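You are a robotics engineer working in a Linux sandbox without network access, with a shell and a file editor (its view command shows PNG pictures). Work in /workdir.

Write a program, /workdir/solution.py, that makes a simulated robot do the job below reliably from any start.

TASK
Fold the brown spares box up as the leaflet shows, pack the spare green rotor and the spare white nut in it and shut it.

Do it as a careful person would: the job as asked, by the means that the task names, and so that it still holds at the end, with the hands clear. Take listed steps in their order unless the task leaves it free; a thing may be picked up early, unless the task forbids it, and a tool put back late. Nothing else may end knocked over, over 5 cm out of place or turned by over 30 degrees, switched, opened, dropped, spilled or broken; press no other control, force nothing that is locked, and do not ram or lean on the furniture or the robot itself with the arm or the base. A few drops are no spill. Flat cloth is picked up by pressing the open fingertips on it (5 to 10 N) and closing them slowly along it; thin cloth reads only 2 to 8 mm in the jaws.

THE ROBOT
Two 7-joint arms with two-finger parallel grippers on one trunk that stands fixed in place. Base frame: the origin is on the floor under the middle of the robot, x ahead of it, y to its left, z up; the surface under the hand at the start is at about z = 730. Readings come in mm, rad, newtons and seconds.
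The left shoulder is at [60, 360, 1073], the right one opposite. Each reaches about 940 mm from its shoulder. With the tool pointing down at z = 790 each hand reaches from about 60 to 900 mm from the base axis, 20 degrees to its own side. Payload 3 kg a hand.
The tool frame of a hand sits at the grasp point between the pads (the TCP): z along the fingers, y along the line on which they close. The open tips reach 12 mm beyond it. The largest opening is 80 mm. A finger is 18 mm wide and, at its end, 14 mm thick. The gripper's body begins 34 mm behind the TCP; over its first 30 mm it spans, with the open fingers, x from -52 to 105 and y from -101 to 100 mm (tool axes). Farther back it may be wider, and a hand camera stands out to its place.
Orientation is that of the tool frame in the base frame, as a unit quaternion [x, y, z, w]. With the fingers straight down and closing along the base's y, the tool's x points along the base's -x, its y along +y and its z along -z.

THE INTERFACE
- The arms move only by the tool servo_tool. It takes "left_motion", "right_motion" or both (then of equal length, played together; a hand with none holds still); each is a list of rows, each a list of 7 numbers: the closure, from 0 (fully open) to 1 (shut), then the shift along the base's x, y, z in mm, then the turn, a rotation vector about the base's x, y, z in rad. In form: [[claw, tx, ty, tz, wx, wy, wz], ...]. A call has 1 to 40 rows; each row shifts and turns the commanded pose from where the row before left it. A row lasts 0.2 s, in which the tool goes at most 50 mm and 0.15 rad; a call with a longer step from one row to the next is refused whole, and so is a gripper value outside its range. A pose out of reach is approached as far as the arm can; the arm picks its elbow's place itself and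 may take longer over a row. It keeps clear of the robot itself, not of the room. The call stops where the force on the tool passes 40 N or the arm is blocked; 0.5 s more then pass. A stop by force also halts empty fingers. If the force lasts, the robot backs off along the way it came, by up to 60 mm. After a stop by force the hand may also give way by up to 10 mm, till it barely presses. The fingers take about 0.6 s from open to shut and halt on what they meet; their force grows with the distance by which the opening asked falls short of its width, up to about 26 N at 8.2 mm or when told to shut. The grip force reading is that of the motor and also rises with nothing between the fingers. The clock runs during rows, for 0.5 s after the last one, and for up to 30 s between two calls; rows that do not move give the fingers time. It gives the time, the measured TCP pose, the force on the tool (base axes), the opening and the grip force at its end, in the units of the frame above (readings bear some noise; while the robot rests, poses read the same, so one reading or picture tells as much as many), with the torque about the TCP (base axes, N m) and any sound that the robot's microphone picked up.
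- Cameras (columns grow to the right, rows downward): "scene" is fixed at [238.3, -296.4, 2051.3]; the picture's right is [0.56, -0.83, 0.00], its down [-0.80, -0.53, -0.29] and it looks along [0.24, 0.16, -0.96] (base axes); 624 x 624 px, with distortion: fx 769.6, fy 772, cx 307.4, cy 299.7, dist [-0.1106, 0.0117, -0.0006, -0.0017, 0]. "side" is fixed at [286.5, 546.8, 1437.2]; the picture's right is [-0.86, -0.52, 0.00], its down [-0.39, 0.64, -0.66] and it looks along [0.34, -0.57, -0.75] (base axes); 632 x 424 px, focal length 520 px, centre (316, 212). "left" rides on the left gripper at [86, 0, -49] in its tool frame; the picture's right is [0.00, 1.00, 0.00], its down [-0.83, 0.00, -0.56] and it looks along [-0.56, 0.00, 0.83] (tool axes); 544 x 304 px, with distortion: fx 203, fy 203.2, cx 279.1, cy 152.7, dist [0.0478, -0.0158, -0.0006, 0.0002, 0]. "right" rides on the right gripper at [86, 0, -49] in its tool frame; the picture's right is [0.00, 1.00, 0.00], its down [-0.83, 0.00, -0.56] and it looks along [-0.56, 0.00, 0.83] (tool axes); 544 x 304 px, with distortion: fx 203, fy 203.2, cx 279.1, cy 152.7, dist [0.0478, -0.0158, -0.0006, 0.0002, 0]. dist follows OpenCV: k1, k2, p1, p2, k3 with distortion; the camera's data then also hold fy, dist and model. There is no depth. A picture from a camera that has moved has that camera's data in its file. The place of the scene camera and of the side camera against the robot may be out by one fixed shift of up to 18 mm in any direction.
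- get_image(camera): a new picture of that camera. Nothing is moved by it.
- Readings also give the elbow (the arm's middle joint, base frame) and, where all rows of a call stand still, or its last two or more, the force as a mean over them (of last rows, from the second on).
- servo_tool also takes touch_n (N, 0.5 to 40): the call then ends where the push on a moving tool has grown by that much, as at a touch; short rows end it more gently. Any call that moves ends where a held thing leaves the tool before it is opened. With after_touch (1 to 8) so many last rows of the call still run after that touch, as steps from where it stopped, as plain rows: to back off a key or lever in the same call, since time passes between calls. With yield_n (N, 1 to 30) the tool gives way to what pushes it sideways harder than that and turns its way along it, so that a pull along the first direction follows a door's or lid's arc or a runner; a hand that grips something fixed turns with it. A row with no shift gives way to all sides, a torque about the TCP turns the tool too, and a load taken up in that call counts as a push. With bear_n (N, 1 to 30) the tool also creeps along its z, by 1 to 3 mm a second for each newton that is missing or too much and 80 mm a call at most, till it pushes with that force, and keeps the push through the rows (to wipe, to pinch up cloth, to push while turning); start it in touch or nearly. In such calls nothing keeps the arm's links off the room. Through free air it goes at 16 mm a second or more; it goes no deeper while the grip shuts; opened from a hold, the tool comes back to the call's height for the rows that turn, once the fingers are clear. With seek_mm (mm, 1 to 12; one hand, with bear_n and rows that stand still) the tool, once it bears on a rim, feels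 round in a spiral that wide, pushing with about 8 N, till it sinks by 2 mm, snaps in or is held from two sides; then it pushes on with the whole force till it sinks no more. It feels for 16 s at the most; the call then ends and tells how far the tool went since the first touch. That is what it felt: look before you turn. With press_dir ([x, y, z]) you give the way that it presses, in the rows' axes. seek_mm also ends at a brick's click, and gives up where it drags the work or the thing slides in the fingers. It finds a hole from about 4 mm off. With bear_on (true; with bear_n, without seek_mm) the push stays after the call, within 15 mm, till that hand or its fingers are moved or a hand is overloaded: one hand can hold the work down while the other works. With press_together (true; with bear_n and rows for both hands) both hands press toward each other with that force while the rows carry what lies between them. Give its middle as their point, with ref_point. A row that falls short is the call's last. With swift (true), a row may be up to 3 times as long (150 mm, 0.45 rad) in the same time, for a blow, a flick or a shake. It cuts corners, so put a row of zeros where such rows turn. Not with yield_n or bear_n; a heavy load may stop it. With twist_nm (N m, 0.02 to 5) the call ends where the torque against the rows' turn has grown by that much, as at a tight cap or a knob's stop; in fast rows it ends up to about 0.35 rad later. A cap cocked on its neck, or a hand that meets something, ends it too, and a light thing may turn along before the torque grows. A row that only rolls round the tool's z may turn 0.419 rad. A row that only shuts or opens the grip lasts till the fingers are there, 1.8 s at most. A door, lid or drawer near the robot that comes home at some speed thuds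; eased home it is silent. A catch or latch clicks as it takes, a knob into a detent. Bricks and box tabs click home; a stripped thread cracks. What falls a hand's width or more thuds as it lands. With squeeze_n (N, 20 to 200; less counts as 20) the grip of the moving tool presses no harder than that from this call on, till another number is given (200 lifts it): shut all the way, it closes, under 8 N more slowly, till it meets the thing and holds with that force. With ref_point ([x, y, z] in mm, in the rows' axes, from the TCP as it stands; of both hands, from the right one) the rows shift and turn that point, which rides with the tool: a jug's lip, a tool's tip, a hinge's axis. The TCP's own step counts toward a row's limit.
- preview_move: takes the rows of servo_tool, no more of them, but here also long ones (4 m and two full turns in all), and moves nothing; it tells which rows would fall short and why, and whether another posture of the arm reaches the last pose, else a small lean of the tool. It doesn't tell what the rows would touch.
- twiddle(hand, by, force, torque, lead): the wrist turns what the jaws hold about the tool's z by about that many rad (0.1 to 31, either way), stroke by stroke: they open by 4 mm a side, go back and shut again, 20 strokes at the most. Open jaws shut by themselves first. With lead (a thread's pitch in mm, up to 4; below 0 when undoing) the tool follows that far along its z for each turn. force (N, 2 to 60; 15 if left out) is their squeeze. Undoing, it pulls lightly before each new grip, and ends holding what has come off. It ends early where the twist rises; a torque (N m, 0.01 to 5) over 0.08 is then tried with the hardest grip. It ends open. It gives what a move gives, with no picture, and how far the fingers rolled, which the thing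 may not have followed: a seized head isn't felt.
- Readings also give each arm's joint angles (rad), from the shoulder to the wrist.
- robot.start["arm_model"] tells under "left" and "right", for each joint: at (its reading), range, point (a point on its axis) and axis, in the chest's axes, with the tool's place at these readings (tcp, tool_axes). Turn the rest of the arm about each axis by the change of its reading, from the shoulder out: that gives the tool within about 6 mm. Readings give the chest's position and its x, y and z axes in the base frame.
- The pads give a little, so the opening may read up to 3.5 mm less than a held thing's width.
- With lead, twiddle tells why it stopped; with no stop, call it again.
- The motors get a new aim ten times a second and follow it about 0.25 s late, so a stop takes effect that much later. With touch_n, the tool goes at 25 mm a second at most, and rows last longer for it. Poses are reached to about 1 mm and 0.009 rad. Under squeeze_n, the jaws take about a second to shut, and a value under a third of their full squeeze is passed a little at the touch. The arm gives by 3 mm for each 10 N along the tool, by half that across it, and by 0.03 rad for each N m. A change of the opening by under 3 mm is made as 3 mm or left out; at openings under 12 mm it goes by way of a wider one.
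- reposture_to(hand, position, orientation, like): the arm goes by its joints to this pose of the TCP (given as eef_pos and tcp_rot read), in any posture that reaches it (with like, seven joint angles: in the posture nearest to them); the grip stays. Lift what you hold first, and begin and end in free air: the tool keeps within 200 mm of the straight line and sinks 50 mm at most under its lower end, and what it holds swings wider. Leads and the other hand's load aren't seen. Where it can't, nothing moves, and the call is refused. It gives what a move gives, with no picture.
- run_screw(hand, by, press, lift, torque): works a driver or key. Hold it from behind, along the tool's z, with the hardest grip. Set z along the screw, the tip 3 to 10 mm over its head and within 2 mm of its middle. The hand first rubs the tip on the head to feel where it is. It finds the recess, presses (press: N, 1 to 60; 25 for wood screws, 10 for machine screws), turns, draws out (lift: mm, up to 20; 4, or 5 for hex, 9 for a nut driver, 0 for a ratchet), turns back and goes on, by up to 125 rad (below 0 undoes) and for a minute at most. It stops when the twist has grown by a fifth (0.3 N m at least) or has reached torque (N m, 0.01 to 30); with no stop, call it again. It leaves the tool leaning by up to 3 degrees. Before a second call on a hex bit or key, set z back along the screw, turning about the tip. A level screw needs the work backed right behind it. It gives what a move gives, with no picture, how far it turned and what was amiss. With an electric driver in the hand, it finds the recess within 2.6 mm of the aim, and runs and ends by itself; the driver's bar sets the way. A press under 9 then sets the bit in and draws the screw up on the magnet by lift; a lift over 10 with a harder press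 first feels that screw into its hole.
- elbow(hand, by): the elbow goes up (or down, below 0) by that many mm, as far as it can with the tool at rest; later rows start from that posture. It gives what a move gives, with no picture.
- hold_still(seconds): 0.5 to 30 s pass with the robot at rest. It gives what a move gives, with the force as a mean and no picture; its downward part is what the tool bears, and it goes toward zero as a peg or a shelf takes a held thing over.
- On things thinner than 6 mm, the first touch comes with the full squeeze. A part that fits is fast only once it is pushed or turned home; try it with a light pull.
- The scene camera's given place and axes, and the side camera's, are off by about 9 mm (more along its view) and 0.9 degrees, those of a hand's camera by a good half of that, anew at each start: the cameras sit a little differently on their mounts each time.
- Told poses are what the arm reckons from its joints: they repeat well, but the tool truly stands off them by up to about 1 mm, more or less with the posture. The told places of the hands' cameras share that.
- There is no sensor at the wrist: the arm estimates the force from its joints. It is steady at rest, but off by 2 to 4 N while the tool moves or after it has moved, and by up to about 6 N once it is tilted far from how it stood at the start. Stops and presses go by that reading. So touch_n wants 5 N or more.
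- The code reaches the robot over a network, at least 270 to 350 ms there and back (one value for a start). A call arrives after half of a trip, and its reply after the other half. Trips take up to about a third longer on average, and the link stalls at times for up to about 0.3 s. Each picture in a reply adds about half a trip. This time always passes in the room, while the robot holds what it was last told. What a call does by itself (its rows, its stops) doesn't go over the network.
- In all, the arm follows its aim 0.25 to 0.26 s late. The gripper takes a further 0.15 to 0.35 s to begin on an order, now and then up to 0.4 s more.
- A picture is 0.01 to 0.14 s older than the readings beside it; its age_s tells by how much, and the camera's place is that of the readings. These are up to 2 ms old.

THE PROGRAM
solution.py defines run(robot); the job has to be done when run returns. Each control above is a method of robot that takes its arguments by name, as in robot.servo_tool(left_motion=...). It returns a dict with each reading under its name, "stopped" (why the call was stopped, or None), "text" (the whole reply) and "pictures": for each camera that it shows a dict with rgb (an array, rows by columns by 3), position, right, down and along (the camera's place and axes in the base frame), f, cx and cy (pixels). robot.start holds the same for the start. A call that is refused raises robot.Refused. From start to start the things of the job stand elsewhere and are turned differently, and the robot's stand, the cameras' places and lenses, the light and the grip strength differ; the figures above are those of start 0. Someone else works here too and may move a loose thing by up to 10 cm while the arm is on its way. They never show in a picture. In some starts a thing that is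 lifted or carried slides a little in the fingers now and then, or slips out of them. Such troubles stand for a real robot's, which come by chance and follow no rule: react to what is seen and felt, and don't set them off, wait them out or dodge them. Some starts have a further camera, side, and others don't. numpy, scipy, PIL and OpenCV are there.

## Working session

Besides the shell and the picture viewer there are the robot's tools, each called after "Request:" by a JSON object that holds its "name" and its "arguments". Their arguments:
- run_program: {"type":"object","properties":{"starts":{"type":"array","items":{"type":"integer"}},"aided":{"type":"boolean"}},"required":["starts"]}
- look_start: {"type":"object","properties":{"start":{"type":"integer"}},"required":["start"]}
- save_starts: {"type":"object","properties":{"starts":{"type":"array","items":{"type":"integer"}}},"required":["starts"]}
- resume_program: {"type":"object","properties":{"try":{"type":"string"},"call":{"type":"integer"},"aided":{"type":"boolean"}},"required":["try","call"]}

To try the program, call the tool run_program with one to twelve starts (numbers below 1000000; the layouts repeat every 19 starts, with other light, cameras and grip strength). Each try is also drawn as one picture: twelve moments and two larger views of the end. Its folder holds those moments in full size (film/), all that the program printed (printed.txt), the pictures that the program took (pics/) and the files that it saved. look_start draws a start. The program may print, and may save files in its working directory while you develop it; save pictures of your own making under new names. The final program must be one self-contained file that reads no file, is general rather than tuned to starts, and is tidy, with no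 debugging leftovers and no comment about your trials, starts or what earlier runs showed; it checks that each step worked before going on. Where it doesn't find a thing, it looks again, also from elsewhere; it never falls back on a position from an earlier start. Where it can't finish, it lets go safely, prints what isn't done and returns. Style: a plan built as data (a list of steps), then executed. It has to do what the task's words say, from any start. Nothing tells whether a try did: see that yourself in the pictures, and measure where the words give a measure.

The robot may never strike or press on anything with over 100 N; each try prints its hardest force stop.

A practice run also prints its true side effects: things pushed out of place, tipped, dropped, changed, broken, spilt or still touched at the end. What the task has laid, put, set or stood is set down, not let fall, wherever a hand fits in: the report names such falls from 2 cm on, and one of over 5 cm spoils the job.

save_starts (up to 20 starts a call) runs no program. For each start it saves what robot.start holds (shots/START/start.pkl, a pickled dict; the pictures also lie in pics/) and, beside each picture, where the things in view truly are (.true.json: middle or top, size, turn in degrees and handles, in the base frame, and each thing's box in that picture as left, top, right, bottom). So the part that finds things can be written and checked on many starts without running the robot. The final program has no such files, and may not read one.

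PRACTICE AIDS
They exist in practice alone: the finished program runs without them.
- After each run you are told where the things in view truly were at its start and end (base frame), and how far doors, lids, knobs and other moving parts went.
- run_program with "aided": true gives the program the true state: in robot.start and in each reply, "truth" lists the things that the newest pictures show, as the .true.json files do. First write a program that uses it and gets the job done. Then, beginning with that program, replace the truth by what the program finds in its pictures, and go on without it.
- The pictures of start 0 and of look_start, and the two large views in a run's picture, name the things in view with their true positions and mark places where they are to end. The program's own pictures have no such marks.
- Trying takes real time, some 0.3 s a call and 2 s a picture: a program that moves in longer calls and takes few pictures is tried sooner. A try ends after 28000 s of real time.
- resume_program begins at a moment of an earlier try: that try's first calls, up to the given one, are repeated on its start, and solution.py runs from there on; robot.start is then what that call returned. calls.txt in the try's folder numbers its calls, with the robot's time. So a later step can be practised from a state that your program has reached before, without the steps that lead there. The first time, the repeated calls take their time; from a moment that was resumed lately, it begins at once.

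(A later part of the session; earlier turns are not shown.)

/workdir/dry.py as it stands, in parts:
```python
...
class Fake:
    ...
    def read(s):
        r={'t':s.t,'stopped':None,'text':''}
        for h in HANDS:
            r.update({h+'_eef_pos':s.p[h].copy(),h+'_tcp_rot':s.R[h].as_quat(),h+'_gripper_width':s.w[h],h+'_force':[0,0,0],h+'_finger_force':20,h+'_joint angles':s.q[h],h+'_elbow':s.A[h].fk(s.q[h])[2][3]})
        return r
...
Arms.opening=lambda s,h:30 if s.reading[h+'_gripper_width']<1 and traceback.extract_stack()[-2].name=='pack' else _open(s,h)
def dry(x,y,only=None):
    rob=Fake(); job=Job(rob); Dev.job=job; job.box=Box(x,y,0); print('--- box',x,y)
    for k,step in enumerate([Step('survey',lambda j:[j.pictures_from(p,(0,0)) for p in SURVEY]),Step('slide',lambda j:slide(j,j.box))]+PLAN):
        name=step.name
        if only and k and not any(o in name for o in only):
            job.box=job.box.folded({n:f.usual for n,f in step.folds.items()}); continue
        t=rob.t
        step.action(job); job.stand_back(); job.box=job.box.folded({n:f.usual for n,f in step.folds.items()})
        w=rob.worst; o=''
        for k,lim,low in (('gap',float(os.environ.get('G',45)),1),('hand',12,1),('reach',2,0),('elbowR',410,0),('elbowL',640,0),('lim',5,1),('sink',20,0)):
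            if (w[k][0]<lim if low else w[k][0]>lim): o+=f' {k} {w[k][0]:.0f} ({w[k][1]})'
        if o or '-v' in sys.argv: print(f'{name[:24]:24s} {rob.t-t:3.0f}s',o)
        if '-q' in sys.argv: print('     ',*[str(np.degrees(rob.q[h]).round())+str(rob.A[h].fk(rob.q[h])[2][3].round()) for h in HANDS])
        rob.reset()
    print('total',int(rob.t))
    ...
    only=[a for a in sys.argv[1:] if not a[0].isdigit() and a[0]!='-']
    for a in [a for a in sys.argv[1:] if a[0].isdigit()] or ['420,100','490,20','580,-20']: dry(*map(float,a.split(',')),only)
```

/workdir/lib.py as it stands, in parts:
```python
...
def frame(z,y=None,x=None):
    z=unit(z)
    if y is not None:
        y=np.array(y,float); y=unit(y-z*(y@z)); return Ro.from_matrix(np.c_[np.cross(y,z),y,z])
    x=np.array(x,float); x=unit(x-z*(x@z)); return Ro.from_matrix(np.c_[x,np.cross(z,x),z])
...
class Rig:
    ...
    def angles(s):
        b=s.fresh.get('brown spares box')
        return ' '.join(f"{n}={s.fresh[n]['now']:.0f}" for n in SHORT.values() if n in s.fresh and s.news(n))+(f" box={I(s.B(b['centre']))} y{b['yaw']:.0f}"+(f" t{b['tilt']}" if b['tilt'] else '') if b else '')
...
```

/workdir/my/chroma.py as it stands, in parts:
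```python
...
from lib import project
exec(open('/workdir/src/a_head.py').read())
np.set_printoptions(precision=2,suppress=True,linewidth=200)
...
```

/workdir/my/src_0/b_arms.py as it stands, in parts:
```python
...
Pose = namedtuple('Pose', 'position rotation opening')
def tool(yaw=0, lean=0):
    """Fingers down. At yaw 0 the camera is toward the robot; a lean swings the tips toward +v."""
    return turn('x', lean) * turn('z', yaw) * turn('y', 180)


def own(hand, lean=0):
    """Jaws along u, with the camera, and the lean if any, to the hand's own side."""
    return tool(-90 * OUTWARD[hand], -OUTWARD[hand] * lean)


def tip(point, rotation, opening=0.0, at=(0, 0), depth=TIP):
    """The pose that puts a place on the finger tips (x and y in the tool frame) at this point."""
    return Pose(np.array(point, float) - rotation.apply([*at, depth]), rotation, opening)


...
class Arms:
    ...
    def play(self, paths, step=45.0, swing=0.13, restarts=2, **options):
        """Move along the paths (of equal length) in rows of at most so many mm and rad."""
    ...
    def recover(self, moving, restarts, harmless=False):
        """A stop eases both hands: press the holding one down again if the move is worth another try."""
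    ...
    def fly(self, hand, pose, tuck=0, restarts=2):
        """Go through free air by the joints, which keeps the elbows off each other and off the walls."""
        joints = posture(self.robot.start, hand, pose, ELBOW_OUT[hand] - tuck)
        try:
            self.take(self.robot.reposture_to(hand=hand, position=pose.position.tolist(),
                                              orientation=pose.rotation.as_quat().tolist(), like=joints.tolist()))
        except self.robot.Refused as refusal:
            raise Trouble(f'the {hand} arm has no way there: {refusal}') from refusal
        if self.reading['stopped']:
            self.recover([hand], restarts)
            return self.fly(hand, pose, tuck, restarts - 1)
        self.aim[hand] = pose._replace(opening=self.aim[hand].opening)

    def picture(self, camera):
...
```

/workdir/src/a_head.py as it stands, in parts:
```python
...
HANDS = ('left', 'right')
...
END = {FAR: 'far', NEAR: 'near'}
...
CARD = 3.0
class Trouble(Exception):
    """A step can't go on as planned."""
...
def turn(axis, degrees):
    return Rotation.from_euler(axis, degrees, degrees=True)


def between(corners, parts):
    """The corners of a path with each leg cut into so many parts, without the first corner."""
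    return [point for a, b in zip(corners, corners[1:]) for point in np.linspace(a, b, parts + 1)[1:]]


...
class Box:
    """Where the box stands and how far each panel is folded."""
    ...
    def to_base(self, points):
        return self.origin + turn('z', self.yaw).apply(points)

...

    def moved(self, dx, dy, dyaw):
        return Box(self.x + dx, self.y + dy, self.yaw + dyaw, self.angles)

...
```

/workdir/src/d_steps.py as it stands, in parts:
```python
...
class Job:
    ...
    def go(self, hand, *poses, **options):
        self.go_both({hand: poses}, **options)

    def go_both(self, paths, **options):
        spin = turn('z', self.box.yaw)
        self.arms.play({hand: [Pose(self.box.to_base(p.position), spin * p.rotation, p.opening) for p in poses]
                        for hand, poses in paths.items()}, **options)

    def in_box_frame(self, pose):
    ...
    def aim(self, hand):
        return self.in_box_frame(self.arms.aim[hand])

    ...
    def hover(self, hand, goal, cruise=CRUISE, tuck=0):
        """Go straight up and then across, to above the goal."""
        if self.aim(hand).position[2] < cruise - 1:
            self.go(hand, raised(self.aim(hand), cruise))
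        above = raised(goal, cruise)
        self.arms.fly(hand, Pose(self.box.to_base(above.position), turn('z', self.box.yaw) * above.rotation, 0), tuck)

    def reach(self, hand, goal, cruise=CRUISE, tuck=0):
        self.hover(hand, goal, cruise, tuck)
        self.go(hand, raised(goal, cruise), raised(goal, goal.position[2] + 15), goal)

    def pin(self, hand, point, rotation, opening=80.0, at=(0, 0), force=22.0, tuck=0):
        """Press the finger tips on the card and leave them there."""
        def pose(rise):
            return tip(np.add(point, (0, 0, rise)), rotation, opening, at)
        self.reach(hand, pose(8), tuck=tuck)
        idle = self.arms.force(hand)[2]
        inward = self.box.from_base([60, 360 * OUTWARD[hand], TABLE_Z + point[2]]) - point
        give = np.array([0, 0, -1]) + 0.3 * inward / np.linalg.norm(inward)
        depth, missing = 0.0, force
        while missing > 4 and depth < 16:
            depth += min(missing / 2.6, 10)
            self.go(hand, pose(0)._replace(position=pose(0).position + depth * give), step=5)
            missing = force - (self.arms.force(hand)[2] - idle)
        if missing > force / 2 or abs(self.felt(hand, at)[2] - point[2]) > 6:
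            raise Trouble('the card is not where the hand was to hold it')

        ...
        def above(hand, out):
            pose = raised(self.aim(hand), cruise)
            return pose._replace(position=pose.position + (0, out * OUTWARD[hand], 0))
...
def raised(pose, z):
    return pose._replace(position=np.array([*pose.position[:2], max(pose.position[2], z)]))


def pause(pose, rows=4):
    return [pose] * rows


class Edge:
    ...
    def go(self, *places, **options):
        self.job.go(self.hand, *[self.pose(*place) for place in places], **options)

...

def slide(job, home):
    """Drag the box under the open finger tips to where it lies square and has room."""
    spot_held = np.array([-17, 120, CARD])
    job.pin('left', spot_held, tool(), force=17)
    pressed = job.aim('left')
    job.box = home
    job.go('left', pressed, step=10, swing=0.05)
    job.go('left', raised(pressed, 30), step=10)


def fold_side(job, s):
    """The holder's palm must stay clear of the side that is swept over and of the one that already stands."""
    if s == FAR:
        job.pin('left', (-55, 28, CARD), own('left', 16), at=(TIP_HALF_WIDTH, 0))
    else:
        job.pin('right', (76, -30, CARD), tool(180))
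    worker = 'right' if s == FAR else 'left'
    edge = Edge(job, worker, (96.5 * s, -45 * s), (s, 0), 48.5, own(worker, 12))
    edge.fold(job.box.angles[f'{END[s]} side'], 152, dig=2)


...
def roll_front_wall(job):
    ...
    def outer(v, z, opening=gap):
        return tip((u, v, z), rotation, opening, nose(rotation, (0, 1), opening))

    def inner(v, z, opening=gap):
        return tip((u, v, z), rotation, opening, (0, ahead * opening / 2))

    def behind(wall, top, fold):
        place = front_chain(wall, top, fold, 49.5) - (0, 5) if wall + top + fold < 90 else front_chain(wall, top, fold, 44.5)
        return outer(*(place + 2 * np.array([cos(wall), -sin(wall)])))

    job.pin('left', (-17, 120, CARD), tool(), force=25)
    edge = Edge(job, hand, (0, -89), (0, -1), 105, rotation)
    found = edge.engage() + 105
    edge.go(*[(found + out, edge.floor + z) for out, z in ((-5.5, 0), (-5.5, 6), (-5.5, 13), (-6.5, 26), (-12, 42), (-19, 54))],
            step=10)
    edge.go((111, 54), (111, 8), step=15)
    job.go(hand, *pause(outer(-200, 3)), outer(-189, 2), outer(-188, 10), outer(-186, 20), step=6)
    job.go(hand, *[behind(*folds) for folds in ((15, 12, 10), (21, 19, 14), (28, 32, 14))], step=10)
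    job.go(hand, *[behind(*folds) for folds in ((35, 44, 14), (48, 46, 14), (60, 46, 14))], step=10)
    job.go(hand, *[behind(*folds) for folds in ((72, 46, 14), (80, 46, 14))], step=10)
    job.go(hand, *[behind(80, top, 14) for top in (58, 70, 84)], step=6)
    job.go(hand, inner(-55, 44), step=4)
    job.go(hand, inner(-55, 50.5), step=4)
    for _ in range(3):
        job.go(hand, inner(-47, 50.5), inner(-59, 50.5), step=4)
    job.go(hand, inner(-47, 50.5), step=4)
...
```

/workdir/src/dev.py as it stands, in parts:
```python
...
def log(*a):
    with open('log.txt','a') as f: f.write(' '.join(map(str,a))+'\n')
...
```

```bash
cd /workdir && python3 - <<'E'
import re
p='src/b_arms.py'; s=open(p).read()
s=s.replace('''        except self.robot.Refused as refusal:
            raise Trouble(f'the {hand} arm has no way there: {refusal}') from refusal
        if self.reading['stopped']:
            self.recover([hand], restarts)
            return self.fly(hand, pose, tuck, restarts - 1)
        self.aim[hand] = pose._replace(opening=self.aim[hand].opening)
''','''        except self.robot.Refused:
            return self.play({hand: [pose]})
        if self.reading['stopped']:
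            self.recover([hand], restarts)
            return self.fly(hand, pose, tuck, restarts - 1)
        self.aim[hand] = pose
''')
s=s.replace('''        """Go through free air by the joints, which keeps the elbows off each other and off the walls."""
''','''        """Go through free air, if possible by the joints, which keeps the elbows off each other and off the walls."""
        pose = pose._replace(opening=self.aim[hand].opening)
''')
open(p,'w').write(s)
p='src/d_steps.py'; s=open(p).read()
a=s.index('def slide('); b=s.index('def fold_side')
s=s[:a]+'''def slide(job, home):
    """Move the box to where it lies square and has room: by its front wall if that stands, else under both hands."""
    if job.box.angles['front wall'] > 45:
        hands, grip = ['right'], tip((0, -85.5, 32), tool(180))
        job.reach('right', grip._replace(opening=34))
        job.go('right', *pause(grip))
    else:
        hands = HANDS
        job.pin('right', (20, -165, CARD), own('right'), force=13)
        job.pin('left', (20, 175, CARD), own('left'), force=13)
    held = {hand: job.aim(hand) for hand in hands}
    way = [Box(*place) for place in between([(box.x, box.y, box.yaw) for box in (job.box, home)], 6)]
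    job.arms.play({hand: [box.carry(held[hand]) for box in way] for hand in hands}, step=10, swing=0.04)
    job.box = home
    loose = {hand: pose._replace(opening=max(pose.opening, 34)) for hand, pose in held.items()}
    job.go_both({hand: [*pause(pose), raised(pose, 70)] for hand, pose in loose.items()}, step=15)


'''+s[b:]
s=s.replace('''        spin = turn('z', self.box.yaw)
        self.arms.play({hand: [Pose(self.box.to_base(p.position), spin * p.rotation, p.opening) for p in poses]
                        for hand, poses in paths.items()}, **options)
''','''        self.arms.play({hand: [self.box.carry(pose) for pose in poses] for hand, poses in paths.items()}, **options)
''')
s=s.replace('''        above = raised(goal, cruise)
        self.arms.fly(hand, Pose(self.box.to_base(above.position), turn('z', self.box.yaw) * above.rotation, 0), tuck)
''','''        self.arms.fly(hand, self.box.carry(raised(goal, cruise)), tuck)
''')
s=s.replace("position=pose(0).position + depth * give), step=5)","position=pose(0).position + depth * give), step=3.5)")
s=s.replace("""    job.go(hand, *pause(outer(-200, 3)), outer(-189, 2), outer(-188, 10), outer(-186, 20), step=6)
""","""    job.go(hand, outer(-200, 3)._replace(opening=0), *pause(outer(-200, 3)), step=15)
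    job.go(hand, outer(-189, 2), outer(-188, 10), outer(-186, 20), step=6)
""")
s=s.replace("at=(0, 0), force=22.0, tuck=0)","at=(0, 0), force=19.0, tuck=0)").replace("tool(), force=25)","tool(), force=23)")
open(p,'w').write(s)
p='src/a_head.py'; s=open(p).read()
s=s.replace('''    def moved(self''','''    def carry(self, pose):
        """A hand's pose in the box frame, told in the base frame."""
        return pose._replace(position=self.to_base(pose.position), rotation=turn('z', self.yaw) * pose.rotation)

    def moved(self''')
open(p,'w').write(s)
s=open('dry.py').read()
s=s.replace("def dry(x,y,only=None):","def dry(x,y,yaw=0,only=None):").replace("job.box=Box(x,y,0); print","job.box=Box(x,y,yaw); print").replace("slide(j,j.box)","slide(j,Box(500,20,0))").replace("dry(*map(float,a.split(',')),only)","dry(*map(float,a.split(',')),only=only)")
open('dry.py','w').write(s)
E
./B; python3 dry.py 420,0,-25 420,0,25 600,100,25 600,-30,-25 slide -v | grep -v "total\|survey"
```

```text
--- box 420.0 0.0
slide                     24s 
--- box 420.0 0.0
slide                     24s 
--- box 600.0 100.0
slide                     25s 
--- box 600.0 -30.0
slide                     25s 
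```

Request:
{"name": "run_program", "arguments": {"starts": [6,9], "aided": true}}

```text
start 6: the program ran to its end; ended at 1009 s after 460 calls; force stops 15, the hardest at 51 N; side effects: none; picture: runs/082_start6/film.png
truly, at the start (base frame, mm): brown spares box middle [511.0, 91.0, 731.0], turned -6.0 degrees; spare green rotor middle [403.0, -259.0, 746.0], turned 165.0 degrees; brown spares box inside top [511.0, 93.0, 733.0], turned -6.0 degrees; spare white nut middle [475.0, -195.0, 743.0], turned 135.0 degrees; brown spares box right back ear middle [642.0, 191.0, 731.0], turned to 0.0 degrees (shut 90.0, open 0.0); brown spares box right lid wing middle [644.0, 303.0, 731.0], turned to 0.0 degrees (shut 90.0, open 0.0); brown spares box back wall middle [522.0, 204.0, 731.0], turned to -0.0 degrees (shut 90.0, open 0.0); grey tray middle [431.0, -239.0, 735.0], turned 135.0 degrees; brown spares box lid middle [533.0, 312.0, 731.0], turned to 0.0 degrees (shut 90.0, open 0.0); brown spares box right side middle [631.0, 79.0, 731.0], turned to 0.0 degrees (shut 90.0, open 0.0); yellow t-shirt middle [829.0, -353.0, 765.0], its own corners (two of the hem, then the upper outer ends) [[910.0, -358.0, 732.0], [834.0, -376.0, 731.0], [813.0, -255.0, 731.0], [890.0, -426.0, 733.0]], the middle of its top edge [737.0, -300.0, 732.0], 17% lying open; brown spares box inner wall middle [494.0, -75.0, 731.0], turned to -0.0 degrees (shut 90.0, open 0.0); brown spares box lid flap middle [544.0, 414.0, 731.0], turned to 0.0 degrees (shut 90.0, open 0.0); spares box leaflet middle [798.0, -10.0, 863.0], turned -102.0 degrees; brown spares box left back ear middle [402.0, 216.0, 731.0], turned to 0.0 degrees (shut 90.0, open 0.0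); brown spares box left lid wing middle [424.0, 326.0, 731.0], turned to 0.0 degrees (shut 90.0, open 0.0)
truly, at the end (base frame, mm): brown spares box middle [513.0, -27.0, 731.0], turned -7.0 degrees; spare green rotor middle [484.0, -24.0, 745.0], turned 163.0 degrees; brown spares box inside top [513.0, -25.0, 733.0], turned -7.0 degrees; spare white nut middle [565.0, 3.0, 742.0], turned 111.0 degrees; brown spares box wall top middle [502.0, -112.0, 780.0], turned to 76.8 degrees (shut 90.0, open 0.0); brown spares box front wall middle [502.0, -115.0, 756.0], turned to 89.6 degrees (shut 90.0, open 0.0); brown spares box inner wall middle [503.0, -108.0, 757.0], turned to 102.1 degrees (shut 90.0, open 0.0); brown spares box left front ear middle [435.0, -104.0, 756.0], turned to 89.9 degrees (shut 90.0, open 0.0); brown spares box right front ear middle [570.0, -120.0, 756.0], turned to 89.9 degrees (shut 90.0, open 0.0); grey tray middle [431.0, -239.0, 735.0], turned 135.0 degrees; brown spares box lid flap middle [524.0, 66.0, 918.0], turned to 69.4 degrees (shut 90.0, open 0.0); brown spares box left side middle [416.0, -15.0, 756.0], turned to 88.4 degrees (shut 90.0, open 0.0); brown spares box right side middle [609.0, -38.0, 756.0], turned to 88.4 degrees (shut 90.0, open 0.0); brown spares box left lid wing middle [434.0, 88.0, 831.0], turned to 91.1 degrees (shut 90.0, open 0.0); brown spares box right lid wing middle [616.0, 66.0, 831.0], turned to 91.0 degrees (shut 90.0, open 0.0); brown spares box lid middle [527.0, 96.0, 830.0], turned to 79.1 degrees (shut 90.0, open 0.0)
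truly, parts that move: brown spares box right back ear turns from 90 (shut) to 0 (open) degrees: 0 at the start, -11.6 to 172 on the way, 163.3 at the end; brown spares box right lid wing turns from 90 (shut) to 0 (open) degrees: 0 at the start, 0 to 172 on the way, 91 at the end; brown spares box back wall turns from 90 (shut) to 0 (open) degrees: -0 at the start, -0.1 to 22.4 on the way, 22.4 at the end; brown spares box lid turns from 90 (shut) to 0 (open) degrees: 0 at the start, -0.2 to 128.1 on the way, 79.1 at the end; brown spares box right side turns from 90 (shut) to 0 (open) degrees: 0 at the start, 0 to 141.4 on the way, 88.4 at the end; brown spares box inner wall turns from 90 (shut) to 0 (open) degrees: -0 at the start, -0.6 to 109.2 on the way, 102.1 at the end; brown spares box lid flap turns from 90 (shut) to 0 (open) degrees: 0 at the start, 0 to 143.7 on the way, 69.4 at the end; brown spares box left back ear turns from 90 (shut) to 0 (open) degrees: 0 at the start, -16.6 to 171.5 on the way, 103.7 at the end
While trying to shut the lid: stopped in row 5 (left hand): the force on the tool passed its limit at 46 N (the readings are from after the stop); the commanded pose is now the measured one
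While trying to shut the lid: stopped in row 5 (left hand): the force on the tool passed its limit at 48 N (the readings are from after the stop); the commanded pose is now the measured one
While trying to shut the lid: stopped in row 6 (left hand): the force on the tool passed its limit at 46 N (the readings are from after the stop); the commanded pose is now the measured one
While trying to shut the lid: stopped in row 6 (left hand): the force on the tool passed its limit at 47 N (the readings are from after the stop); the commanded pose is now the measured one
Stopped: could not shut the lid. Not done: shut the lid.

start 9: the program ran to its end; ended at 874 s after 376 calls; force stops 5, the hardest at 46 N; side effects: none; picture: runs/082_start9/film.png
truly, at the start (base frame, mm): brown spares box middle [467.0, 1.0, 731.0], turned 24.0 degrees; spare green rotor middle [490.0, -362.0, 746.0], turned -95.0 degrees; brown spares box inside top [466.0, 3.0, 733.0], turned 24.0 degrees; spare white nut middle [415.0, -302.0, 743.0], turned -125.0 degrees; brown spares box right side middle [577.0, 50.0, 731.0], turned to 0.0 degrees (shut 90.0, open 0.0); brown spares box right front ear middle [624.0, -55.0, 731.0], turned to -0.0 degrees (shut 90.0, open 0.0); spares box leaflet middle [854.0, 51.0, 863.0], turned -99.0 degrees; brown spares box right back ear middle [532.0, 153.0, 731.0], turned to 0.0 degrees (shut 90.0, open 0.0); grey tray middle [465.0, -338.0, 735.0], turned -125.0 degrees; brown spares box front wall middle [513.0, -103.0, 731.0], turned to -0.0 degrees (shut 90.0, open 0.0); brown spares box wall top middle [524.0, -128.0, 731.0], turned to -0.0 degrees (shut 90.0, open 0.0); brown spares box inner wall middle [535.0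, -152.0, 731.0], turned to -0.0 degrees (shut 90.0, open 0.0); brown spares box back wall middle [421.0, 105.0, 731.0], turned to -0.0 degrees (shut 90.0, open 0.0); brown spares box left front ear middle [403.0, -153.0, 731.0], turned to -0.0 degrees (shut 90.0, open 0.0); brown spares box right lid wing middle [477.0, 251.0, 731.0], turned to 0.0 degrees (shut 90.0, open 0.0); brown spares box left side middle [357.0, -48.0, 731.0], turned to 0.0 degrees (shut 90.0, open 0.0)
truly, at the end (base frame, mm): brown spares box middle [515.0, 36.0, 731.0], turned -2.0 degrees; spare green rotor middle [495.0, 29.0, 745.0], turned -58.0 degrees; brown spares box inside top [515.0, 38.0, 733.0], turned -2.0 degrees; spare white nut middle [557.0, 80.0, 742.0], turned -100.0 degrees; brown spares box lid flap middle [525.0, 266.0, 886.0], turned to 59.7 degrees (shut 90.0, open 0.0); brown spares box wall top middle [512.0, -50.0, 780.0], turned to 88.3 degrees (shut 90.0, open 0.0); brown spares box front wall middle [512.0, -53.0, 756.0], turned to 89.4 degrees (shut 90.0, open 0.0); brown spares box inner wall middle [512.0, -46.0, 756.0], turned to 90.8 degrees (shut 90.0, open 0.0); brown spares box left front ear middle [444.0, -47.0, 756.0], turned to 89.6 degrees (shut 90.0, open 0.0); brown spares box right front ear middle [579.0, -52.0, 756.0], turned to 89.6 degrees (shut 90.0, open 0.0); brown spares box lid middle [523.0, 224.0, 800.0], turned to 51.9 degrees (shut 90.0, open 0.0); brown spares box left side middle [419.0, 40.0, 756.0], turned to 89.1 degrees (shut 90.0, open 0.0); brown spares box right lid wing middle [614.0, 207.0, 814.0], turned to 91.2 degrees (shut 90.0, open 0.0); brown spares box right side middle [612.0, 32.0, 756.0], turned to 89.1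 degrees (shut 90.0, open 0.0); brown spares box left lid wing middle [431.0, 214.0, 814.0], turned to 91.2 degrees (shut 90.0, open 0.0); brown spares box left back ear middle [449.0, 122.0, 756.0], turned to 95.9 degrees (shut 90.0, open 0.0)
truly, parts that move: brown spares box right side turns from 90 (shut) to 0 (open) degrees: 0 at the start, 0 to 141.2 on the way, 89.1 at the end; brown spares box right front ear turns from 90 (shut) to 0 (open) degrees: -0 at the start, -11.4 to 126.5 on the way, 89.6 at the end; brown spares box right back ear turns from 90 (shut) to 0 (open) degrees: 0 at the start, -11.4 to 172 on the way, 96.5 at the end; brown spares box front wall turns from 90 (shut) to 0 (open) degrees: -0 at the start, -0 to 90.8 on the way, 89.4 at the end; brown spares box wall top turns from 90 (shut) to 0 (open) degrees: -0 at the start, -0.9 to 97.9 on the way, 88.3 at the end; brown spares box inner wall turns from 90 (shut) to 0 (open) degrees: -0 at the start, -0.6 to 108.5 on the way, 90.8 at the end; brown spares box back wall turns from 90 (shut) to 0 (open) degrees: -0 at the start, -1 to 13 on the way, 1.4 at the end; brown spares box left front ear turns from 90 (shut) to 0 (open) degrees: -0 at the start, -15.5 to 124.9 on the way, 89.6 at the end
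While trying to pack the nut: the nut is not where it was seen
Stopped: could not shut the lid. Not done: shut the lid.
```

```bash
cd /workdir; cat > my/S <<'E'
#!/bin/bash
# summary of the newest n runs
for d in $(ls -dtr /workdir/runs/* | tail -${1:-1}); do echo $d; grep -E "^>>|^==|^!!|stopped|OOR|thud|ELBOW" $d/log.txt | sed 's/the force on the tool passed its limit at//' | awk '/^== [^s]|^== s[th]/{printf "%s%s", (n++?"\n":""), substr($0,4,22); next} {printf " | %s", $0} END{print ""}' | sed 's/>> //g; s/clicks /c/g' | cut -c1-${C:-420}; done
E
chmod +x my/S; my/S 2
```

```text
/workdir/runs/082_start9
 | survey at 467,1 y23.7 err 0.1,0.1,-0.1stand the far side up | == slide to 475,20 [-15, -35, 15] | [34] slide  L 74,174,16 e -29,7,6 F 0,2,0 R -14,-157,15 e 21,-13,5 F -2,-1,2 stopped in row 10 (left hand):  40 N | box=4,8 y-10 | [35] slide  L 95,170,16 e -9,2,6 F -1,0,-2 R -28,-149,15 e 7,-5,5 F 0,0,0 stopped in row 4 (left hand):  40 N | box=6,13 y-13 | at 467,16 y9.1 err 0.0,-0.3,-0.1 q0.99 c0 | == slide to 475,
stand the near side up | at 474,17 y2.4 err -0.2,0.3,-0.5 LS=71(74) q0.86 c0
turn the front ears in | at 473,18 y2.3 err -0.5,-0.0,-0.6 LF=63(58) RF=58(58) q0.90 c0
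roll the front wall ov | [223] engage  (l F -1,1,5) R 1,-186,15 e 1,0,3 F 0,1,0 stopped in row 3 (right hand):  40 N | | [270] roll_front_wall  (l F 3,0,2) R 50,-71,43 e 0,10,24 F -1,-1,1 w36.9 stopped in row 5 (right hand):  46 N | FW=90 IW=26 | [277] roll_front_wall  (l F 1,3,2) R 50,-86,20 e 0,-1,0 F -1,0,3 w9.3 stopped in row 3 (left hand):  40 N | WT=72 IW=108 | at 475,17 y2.7 err 0.4,-0.9,-0.2 FW=87(89) WT=115(
turn the back ears in | == slide to 510,20 [22, -31, -20] | at 510,20 y0.1 err 0.2,-0.6,0.1 q0.96 c2 | at 510,20 y-0.1 err -0.5,-0.1,-0.1 LB=94(90) RB=85(90) q0.97 c2
bend the far wing up | at 510,20 y0.8 err -0.0,-0.9,-0.4 RW=90(91) q0.96 c2
bend the near wing up | at 511,19 y-0.1 err 0.6,-0.7,-0.1 LW=89(91) q0.96 c2
bend the flap up | at 510,18 y-0.3 err -0.2,-0.3,-0.3 FL=70(74) q0.97 c2
pack the rotor | spot rotor 490,-357 490,-362,746 | spot rotor 490,-355 490,-362,746 | [534] touch  R -18,-373,40 e 0,0,8 F 0,-1,0 stopped in row 9 (right hand): the force on the tool changed by as much as was asked; the commanded pose now l | | [548] touch  R -24,0,28 e 0,0,66 F 0,-2,0 w29.1 stopped in row 8 (right hand): the force on the tool changed by as much as was asked; the commanded pose now l | | at 510,18 y
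pack the nut | spot nut 414,-303 415,-302,743 | spot nut 416,-302 415,-302,743 | !! While trying to pack the nut: the nut is not where it was seen | at 510,18 y-0.3 err 0.1,0.2,-0.3 q0.96 c2 | spot nut None 473,-345,743 | spot nut 473,-348 473,-345,743 | spot nut 475,-345 473,-345,743 | [606] reach  R -33,-363,48 e 0,0,0 F -1,-2,0 | ELBOW-428 | [608] touch  R -33,-363,34 e 1,0,8 F 0,1,1 stopped in row 9 (right hand):
raise the back wall | at 512,11 y-3.9 err 0.3,-1.2,-0.3 BW=21(-1) LID=-1(27) FL=85(70) q0.94 c2
shut the lid | at 513,20 y-3.5 err 0.7,-1.2,-0.2 BW=-3(1) LID=54(49) q0.93 c2 | at 514,23 y-3.7 err 0.5,-1.6,-0.3 BW=3(1) LID=48(50) q0.94 c2 | at 515,28 y-3.3 err 0.6,-1.5,-0.4 BW=-3(2) LID=58(51) q0.89 c2 | at 516,35 y-2.6 err 1.3,-1.0,-0.4 BW=2(1) LID=52(52) q0.89 c2 | !! Stopped: could not shut the lid. Not done: shut the lid.
/workdir/runs/082_start6
 | survey at 511,91 y-5.9 err 0.1,0.2,-0.1stand the far side up | == slide to 440,95 [-11, 26, 50] | at 471,94 y-3.1 err 0.2,-0.1,0.2 q0.99 c0 | == slide to 440,95 [-11, 26, 50] | at 453,94 y-1.9 err 0.0,-0.6,-0.1 q0.98 c0 | at 450,94 y-2.5 err 1.0,-1.7,-0.0 RS=71(73) q0.86 c0
stand the near side up | [130] pry  L -154,48,15 e -27,0,-41 F 0,0,1 (r F 0,1,0) stopped in row 2 (right hand):  40 N | box=5,1 y-1 | at 455,94 y-3.1 err 0.7,-1.7,-0.2 LS=0(0) q0.87 c0 | [178] pry  L -153,49,16 e -27,2,-40 F 1,0,0 (r F -1,1,0) stopped in row 3 (right hand):  40 N | box=5,1 y-0 | at 459,94 y-3.3 err 1.0,-1.2,0.1 LS=1(1) q0.87 c0 | == slide to 440,95 [-11, 26, 50] | at 449,95 y-2.1 err 0.9,-1.4,0.1 q0.
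turn the front ears in | == slide to 480,110 [27, -9, 10] | [287] slide  L 22,178,16 e -15,-16,6 F 1,1,-1 R 27,-162,16 e -27,-15,6 F 0,1,0 stopped in row 3 (right hand):  40 N | box=5,5 y0 | at 472,109 y-1.2 err 0.1,-1.5,-0.1 q0.86 c0 | at 472,109 y-1.1 err -0.2,-0.8,-0.0 LF=55(56) RF=58(55) q0.91 c0
roll the front wall ov | at 473,107 y-1.0 err 2.0,-1.6,0.1 FW=88(89) WT=113(89) IW=74(90) LS=89(89) RS=88(89) LF=93(90) RF=87(90) q0.93 c2
turn the back ears in | == slide to 505,20 [47, 42, -15] | at 504,18 y0.3 err 1.5,-1.6,0.3 q0.96 c2 | at 504,18 y-0.0 err 1.1,-1.5,-0.0 LB=85(89) RB=92(90) q0.97 c2
bend the far wing up | at 504,18 y0.6 err 2.0,-1.5,0.2 RW=89(91) q0.96 c2
bend the near wing up | at 503,18 y0.0 err 1.4,-1.3,0.0 LW=90(91) q0.96 c2
bend the flap up | at 503,16 y-0.1 err 1.3,-1.5,-0.1 FL=80(74) q0.96 c2
pack the rotor | spot rotor 410,-261 403,-259,746 | spot rotor 411,-261 403,-259,746 | [653] touch  R -92,-277,40 e 0,0,9 F 1,0,0 stopped in row 8 (right hand): the force on the tool changed by as much as was asked; the commanded pose now l | | [666] touch  R -24,-1,29 e 0,-1,67 F 1,0,0 w28.9 stopped in row 8 (right hand): the force on the tool changed by as much as was asked; the commanded pose now l | | at 503,16 y
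pack the nut | spot nut 475,-195 475,-195,743 | spot nut 476,-195 475,-195,743 | [693] touch  R -27,-212,35 e 0,0,9 F 0,0,1 stopped in row 9 (right hand): the force on the tool changed by as much as was asked; the commanded pose now l | box=-1,2 y0 | [705] touch  R 45,55,23 e -1,0,67 F 0,0,0 w25.5 stopped in row 8 (right hand): the force on the tool changed by as much as was asked; the commanded pose now l | RB=82 bo
raise the back wall | at 505,11 y-2.2 err 1.5,-2.1,0.3 BW=15(0) LID=10(28) FL=27(69) q0.92 c2 | at 505,9 y-3.2 err 1.8,-2.3,0.2 BW=19(4) LID=11(30) FL=74(69) q0.95 c2
shut the lid | [836] shut_lid  L 32,-22,90 e 2,0,29 F 2,1,7 w7.2 stopped in row 5 (left hand):  44 N | WT=81 IW=98 box=-4,5 y-1 L:cam-LID-14 L:body-FL-6 L:cam-FL-9 | [839] shut_lid  L 33,-24,89 e 3,-1,28 F 0,1,9 stopped in row 6 (left hand):  49 N | RS=88 LS=88 box=1,3 y-1 L:cam-LID-15 L:body-FL-7 L:cam-FL-8 | [842] shut_lid  L 34,-25,89 e 4,-2,28 F -1,2,9 stopped in row 5 (left hand):  46 N | WT=80 IW=100 box=2,3 y-
```

```bash
cd /workdir; sed -n '/== raise the back/,/== shut/p' runs/082_start9/log.txt | grep -v "reposture\|stand_back\|hover" | cut -c1-200;  sed -n '/== shut/,$p' runs/082_start9/log.txt | grep -v "reposture\|stand_back\|hover" | head -14 | cut -c1-200; echo; grep -h "raise_back" runs/076*/log.txt runs/077*/log.txt | cut -c1-200 | head -12
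```

```text
== raise the back wall
[644] reach  R -90,-42,72 e 0,0,0 F 1,-1,0 |
[646] pin  R -90,-43,62 e 1,1,6 F -1,-4,16 |
[652] reach  L 0,306,28 e 0,0,0 F 1,2,-1 w55.5 |
[656] raise_back_wall  L -1,305,28 e -1,0,0 F 0,1,-2 w3.0 | FL=90
[664] raise_back_wall  L 0,81,235 e 0,0,0 F 1,5,-7 w3.0 (r F -2,-9,23) | BW=13 LID=79 FL=32 box=9,-9 y-6 t9
[667] raise_back_wall  L 1,244,162 e 1,0,0 F -1,-1,-2 w3.0 (r F -3,4,13) | BW=7 LID=36 FL=71 box=7,-5 y-4 t9
[670] raise_back_wall  L 1,219,217 e 1,0,0 F -1,1,-2 w56.4 (r F 0,2,12) | BW=-0 LID=29 box=8,-6 y-3 t6
[672] lift_off  L 1,299,217 e 1,1,0 F 1,0,-4 w56.4 R -91,-44,124 e 0,0,-1 F -1,-1,0 | LID=27 box=2,-7 y-3
>> at 512,11 y-3.9 err 0.3,-1.2,-0.3 BW=21(-1) LID=-1(27) FL=85(70) q0.94 clicks 2
== shut the lid
== shut the lid
[692] reach  R -15,-82,73 e 0,0,0 F -2,-2,1 w60.0 |
[694] pin  R -16,-83,65 e 1,1,8 F -1,-1,23 w60.0 |
[697] shut_lid  L 29,293,51 e -1,1,0 F 0,1,1 w39.9 |
[704] shut_lid  L 29,33,168 e -1,0,1 F 0,2,0 | LID=110 RB=157 RW=101 LW=101 box=0,1 y0 t1
[707] shut_lid  R -15,-143,83 e 0,0,0 F 0,0,-2 w60.0 | LID=81 FL=73 RB=90 RW=91 LW=91 box=-1,-10 y0 L:cam-LID-3 L:cam-FL-7
[710] shut_lid  L 30,-18,102 e 0,-2,4 F -3,-1,10 | LID=110 FL=69 RB=132 RW=100 LB=132 box=-2,-19 y0 L:cam-LID-16 L:body-FL-13 L:cam-FL-1
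[712] shut_lid  R -15,-87,82 e 0,0,1 F 0,0,-3 w60.0 | box=-2,-19 y0 L:cam-LID-16 L:body-FL-13 L:cam-FL-1
[714] shut_lid  L 31,-24,95 e 1,-4,11 F 2,-8,21 R -15,-90,70 e 0,1,1 F -1,-1,-1 w60.0 | LID=113 RB=142 LB=142 box=-2,-19 y0 L:cam-LID-17 L:body-FL-13 L:cam-FL-1
[716] shut_lid  R -15,-128,97 e 0,0,0 F 0,-1,0 w60.0 | box=-2,-19 y0 L:cam-LID-17 L:body-FL-13 L:cam-FL-1
[719] shut_lid  L 31,-26,74 e 1,-3,12 F -1,-5,22 | LID=127 FL=53 RB=163 RW=102 LW=102 box=-1,16 y1 L:cam-LID-15 L:body-FL-12
[721] shut_lid  L 30,-23,91 e 0,0,1 F 0,1,0 | LID=119 RB=157 box=-2,11 y1 L:cam-LID-12 L:body-FL-5
[722] lift_off  L 30,57,126 e 0,-1,1 F 0,-1,0 R -15,-128,125 e 0,0,0 F -1,0,-3 w60.0 | BW=4 LID=84 FL=57 RB=93 RW=91 LW=91 L:cam-LID-17 L:body-FL-5
>> at 513,20 y-3.5 err 0.7,-1.2,-0.2 BW=-3(1) LID=54(49) q0.93 clicks 2

[554] raise_back_wall  L 0,304,28 e 0,-1,0 F -2,-2,0 w2.9 | FL=89
[561] raise_back_wall  L -1,80,235 e -1,-1,0 F 0,1,3 w2.9 | BW=79 LID=11 FL=42
[565] raise_back_wall  L 0,243,163 e 0,0,0 F -1,1,0 w2.9 | BW=38 LID=2 FL=75
[568] raise_back_wall  L 0,218,216 e 0,0,-1 F -2,-1,0 w56.0 | BW=26 LID=-1
```

```bash
cd /workdir && sed -n '1,/== stand the near/p' runs/082_start9/log.txt | grep  "slide\|pin\|>>" | cut -c1-200 | head -16; echo;  sed -n '1,/== turn the front/p' runs/082_start6/log.txt | grep "slide\|pin\|>>\|engage\|pry" | cut -c1-160 | head -44
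```

```text
>> survey at 467,1 y23.7 err 0.1,0.1,-0.1
== slide to 475,20 [-15, -35, 15]
[25] pin  R 19,-165,15 e 0,0,5 F -6,-1,14 |
[31] pin  L 19,176,15 e 0,0,5 F 1,4,16 |
[34] slide  L 74,174,16 e -29,7,6 F 0,2,0 R -14,-157,15 e 21,-13,5 F -2,-1,2 stopped in row 10 (left hand): the force on the tool passed its limit at 40 N | box=4,8 y-10
[35] slide  L 95,170,16 e -9,2,6 F -1,0,-2 R -28,-149,15 e 7,-5,5 F 0,0,0 stopped in row 4 (left hand): the force on the tool passed its limit at 40 N | box=6,13 y-13
[37] slide  L 101,168,15 e -2,0,6 F -7,7,15 R -32,-148,15 e 3,-3,5 F 3,-4,11 | box=6,14 y-15
[39] slide  L 19,176,70 e 0,0,0 F 0,0,-1 R 20,-166,70 e 1,-1,0 F 1,0,0 | box=-8,-4 y9
>> at 467,16 y9.1 err 0.0,-0.3,-0.1 q0.99 clicks 0
== slide to 475,20 [-15, -35, 15]
[53] pin  R 20,-165,15 e 1,0,5 F -3,-3,13 |
[58] pin  L 19,175,15 e 1,-1,6 F 1,2,14 |
[60] slide  L 53,173,16 e -2,0,6 F -7,5,16 R 3,-164,15 e 2,-1,5 F 3,-5,10 | box=5,2 y-5
[63] slide  L 19,175,71 e 0,0,1 F -2,1,-2 R 19,-166,71 e 0,-1,1 F -1,0,0 | box=-3,-1 y4
>> at 472,19 y3.5 err 0.3,-0.2,-0.5 q0.99 clicks 0
[78] pin  L -55,24,17 e 1,0,8 F 1,2,22 |

>> survey at 511,91 y-5.9 err 0.1,0.2,-0.1
== slide to 440,95 [-11, 26, 50]
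[24] pin  R 19,-166,16 e 1,0,6 F -1,-2,16 |
[30] pin  L 19,175,15 e 0,0,6 F -3,1,16 |
[33] slide  L -67,173,15 e 3,0,6 F 6,2,17 w78.5 R -32,-166,16 e 4,0,6 F 7,0,13 w78.8 | box=-39,-1 y3
[36] slide  L 18,176,70 e 0,0,0 F -1,1,-2 R 19,-166,70 e 0,0,0 F 0,1,-1 | box=31,-1 y-3
>> at 471,94 y-3.1 err 0.2,-0.1,0.2 q0.99 clicks 0
== slide to 440,95 [-11, 26, 50]
[48] pin  R 20,-166,16 e 1,0,6 F 0,-3,16 |
[53] pin  L 19,175,16 e 1,0,6 F 2,2,14 |
[55] slide  L -20,175,15 e 2,0,6 F 4,3,16 w78.8 R 0,-165,16 e 4,0,6 F 7,-2,13 w78.8 | box=-17,0 y1
[58] slide  L 18,175,71 e 0,0,1 F 1,0,-2 R 19,-166,70 e 0,0,0 F 0,0,-1 | box=13,0 y-2
>> at 453,94 y-1.9 err 0.0,-0.6,-0.1 q0.98 clicks 0
[71] pin  L -56,23,17 e 1,0,8 F 5,1,28 |
[77] engage  R 137,-47,17 e 0,0,5 F -3,-3,10 |
[79] engage  R 165,-48,16 e 0,0,0 F 0,0,0 |
[80] engage  R 165,-48,16 e 0,0,1 F 0,0,0 |
[81] engage  R 165,-48,14 e 0,0,0 F 0,0,-1 |
[82] engage  R 164,-47,16 e -1,0,1 F 0,0,-2 |
[84] engage  R 156,-49,17 e 4,-1,1 F 8,-1,-2 | RS=2
[87] pry  (l F 0,1,30) R 128,-47,57 e 0,0,0 F 1,1,-1 | RS=13 box=-3,0 y-1
[88] pry  R 165,-47,55 e -1,0,1 F 0,-2,1 | box=-3,0 y-1
>> at 450,94 y-2.5 err 1.0,-1.7,-0.0 RS=71(73) q0.86 clicks 0
[116] pin  R 76,-31,16 e 1,1,8 F 0,-1,17 | box=-1,2 y0
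[124] engage  L -137,47,17 e 0,0,5 F -2,2,15 | box=-1,2 y0
[126] engage  L -165,48,16 e 0,1,1 F 0,0,1 | box=-1,2 y0
[127] engage  L -165,48,14 e 0,0,1 F 0,0,1 | box=-1,2 y0
[129] engage  L -155,48,15 e -3,1,0 F -8,3,3 | box=2,1 y-0
[130] pry  L -154,48,15 e -27,0,-41 F 0,0,1 (r F 0,1,0) stopped in row 2 (right hand): the force on the tool passed its limit at 40 N | box=5,1 y-1
[132] pry  R 77,-31,16 e 3,0,9 F 0,-4,18 | box=5,1 y-0
[134] pry  L -128,48,56 e -1,0,0 F 0,-1,-2 | box=5,2 y-1
[136] pry  L -165,48,55 e 0,0,0 F 1,0,1 | box=5,2 y-1
>> at 455,94 y-3.1 err 0.7,-1.7,-0.2 LS=0(0) q0.87 clicks 0
[164] pin  R 75,-31,16 e 1,1,8 F -3,-2,18 | box=-1,2 y0
[172] engage  L -137,47,17 e 0,0,5 F -2,3,15 | box=0,2 y0
[174] engage  L -165,47,16 e 0,-1,0 F 1,0,0 | box=0,2 y0
[175] engage  L -165,47,15 e 0,0,0 F 0,0,0 | box=0,2 y0
[177] engage  L -154,48,15 e -2,1,0 F -6,2,1 | box=2,2 y-0
[178] pry  L -153,49,16 e -27,2,-40 F 1,0,0 (r F -1,1,0) stopped in row 3 (right hand): the force on the tool passed its limit at 40 N | box=5,1 y-0
[180] pry  R 77,-30,16 e 3,1,9 F 1,-1,16 | box=5,1 y-0
[182] pry  L -127,47,56 e -1,0,1 F 0,0,0 | box=5,1 y-0
[183] pry  L -165,47,55 e -1,-1,0 F 1,0,0 | box=5,1 y-0
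>> at 459,94 y-3.3 err 1.0,-1.2,0.1 LS=1(1) q0.87 clicks 0
== slide to 440,95 [-11, 26, 50]
```

```bash
cd /workdir && for r in 076 077; do grep -A16 "^def raise_back_wall" runs/$r*/solution.py | grep "pin\|way = \|squeeze"; done; grep -h -B4 -A5 "raise_back_wall  L 0,304" runs/076*/log.txt runs/077*/log.txt | cut -c1-190;  grep -h "shut_lid" runs/077*/log.txt | cut -c1-190; sed -n '/== raise the back/,/== shut/p' runs/082_start6/log.txt | grep "pin\|raise_back" | cut -c1-200
```

```text
    job.pin('right', (-96.5, -45, 49.5), own('right', 25), 0, at=(TIP_HALF_WIDTH, 0), force=22)
    job.go('left', *pause(pose(*start)), squeeze_n=20)
    way = [start, (10, 18, 10), (30, 20, 25), (50, 20, 35), (72, 20, 42)]
    job.go('left', *[pose(*p) for p in between(way, 4)], step=12, squeeze_n=20)
    job.pin('right', (-96.5, -45, 49.5), own('right', 25), 0, at=(TIP_HALF_WIDTH, FINGER / 2), force=20)
    job.go('left', *pause(pose(*start)), squeeze_n=20)
    way = [start, (10, 18, 10), (30, 20, 25), (50, 20, 35), (72, 20, 42)]
    job.go('left', *[pose(*p) for p in between(way, 4)], step=12, squeeze_n=20)
[544] reach  R -89,-42,72 e 0,0,0 F 1,0,-4 | FW=89 WT=88 IW=92 FL=74 RS=89 RF=90 RW=91 LS=89 LF=90 LB=89 LW=91
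[545] pin  R -90,-43,62 e 0,1,6 F -1,0,12 |
  reposture
[550] reach  L -1,305,27 e -1,0,0 F -2,-1,-1 w56.0 |
[554] raise_back_wall  L 0,304,28 e 0,-1,0 F -2,-2,0 w2.9 | FL=89
[561] raise_back_wall  L -1,80,235 e -1,-1,0 F 0,1,3 w2.9 | BW=79 LID=11 FL=42
[565] raise_back_wall  L 0,243,163 e 0,0,0 F -1,1,0 w2.9 | BW=38 LID=2 FL=75
[568] raise_back_wall  L 0,218,216 e 0,0,-1 F -2,-1,0 w56.0 | BW=26 LID=-1
[570] lift_off  L 0,298,217 e 0,-1,0 F 0,0,0 w56.0 R -90,-44,125 e 0,0,0 F -1,0,-4 |
  reposture
[586] shut_lid  L 29,288,69 e -1,0,0 F -3,-1,-1 w16.9 |
[593] shut_lid  L 29,33,167 e -1,0,1 F -1,0,2 | BW=90 LID=31
[596] shut_lid  R -15,-104,41 e 0,0,0 F 0,-2,-3 w59.9 | box=-1,0 y-1 t1
[598] shut_lid  L 33,-5,119 e 3,6,8 F 0,15,19 (r F -4,-15,-11) | LID=61 FL=55 RB=90 box=3,3 y-3 R:cube-FL-5
[600] shut_lid  (l F 0,0,2) R -15,-138,71 e 0,0,0 F 0,0,-4 w59.9 | LID=64 FL=49 box=0,0 y-3
[602] shut_lid  L 30,-16,98 e 0,0,1 F 0,0,3 | LID=71 box=0,-1 y-3
[604] shut_lid  (l F -3,5,15) R -16,-91,67 e -1,-2,-4 F 0,-6,-14 w60.0 | LID=68 FL=92 box=0,-2 y-3
[606] shut_lid  L 30,-20,86 e 0,1,2 F -1,0,6 R -16,-92,70 e -1,0,-1 F 0,-3,-7 w60.0 | LID=78 FL=105 box=1,-2 y-3
[608] shut_lid  (l F 0,-2,2) R -15,-128,96 e 0,0,0 F -1,2,-5 w59.9 | BW=89 LID=80 FL=94 box=1,0 y-2
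[610] shut_lid  L 29,-23,62 e -1,-1,1 F -2,-1,2 | LID=92 FL=88 box=1,0 y-2
[612] shut_lid  L 29,-22,90 e -1,0,0 F -1,-1,1 | box=1,0 y-2
[724] pin  R -90,-42,63 e 1,1,6 F -1,-1,19 |
[732] raise_back_wall  L 0,306,28 e 0,0,0 F -1,0,0 w2.9 | FL=90
[739] raise_back_wall  L -1,80,234 e -1,0,-1 F -2,3,-8 w2.9 (r F -1,-8,28) | BW=16 LID=77 FL=32 box=5,-4 y-4 t8
[743] raise_back_wall  L 0,243,162 e 0,-1,0 F -1,-3,-2 w2.9 (r F 0,5,14) | BW=9 LID=35 FL=70 box=3,-1 y-2 t5
[746] raise_back_wall  L 0,219,217 e 0,1,0 F 0,0,-1 w56.0 | BW=0 LID=30 box=4,-3 y-2 t4
[769] pin  R -90,-43,63 e 1,1,6 F -1,-2,18 | box=-2,2 y-0
[777] raise_back_wall  L 0,288,111 e 0,0,0 F 1,-1,-1 w2.9 | LID=26 FL=62 box=-2,2 y-0
[783] raise_back_wall  L -1,81,235 e -1,0,0 F -1,3,-6 w2.9 (r F 0,-8,28) | BW=20 LID=74 FL=32 box=1,0 y-2 t7
[787] raise_back_wall  L 0,242,163 e 0,-1,1 F -1,-1,-2 w2.9 (r F 0,5,18) | BW=11 LID=35 FL=69 box=0,2 y-1 t3
[790] raise_back_wall  L 0,218,217 e 0,0,0 F 0,-1,0 w55.7 | BW=4 LID=31 box=1,2 y-1 t2
```

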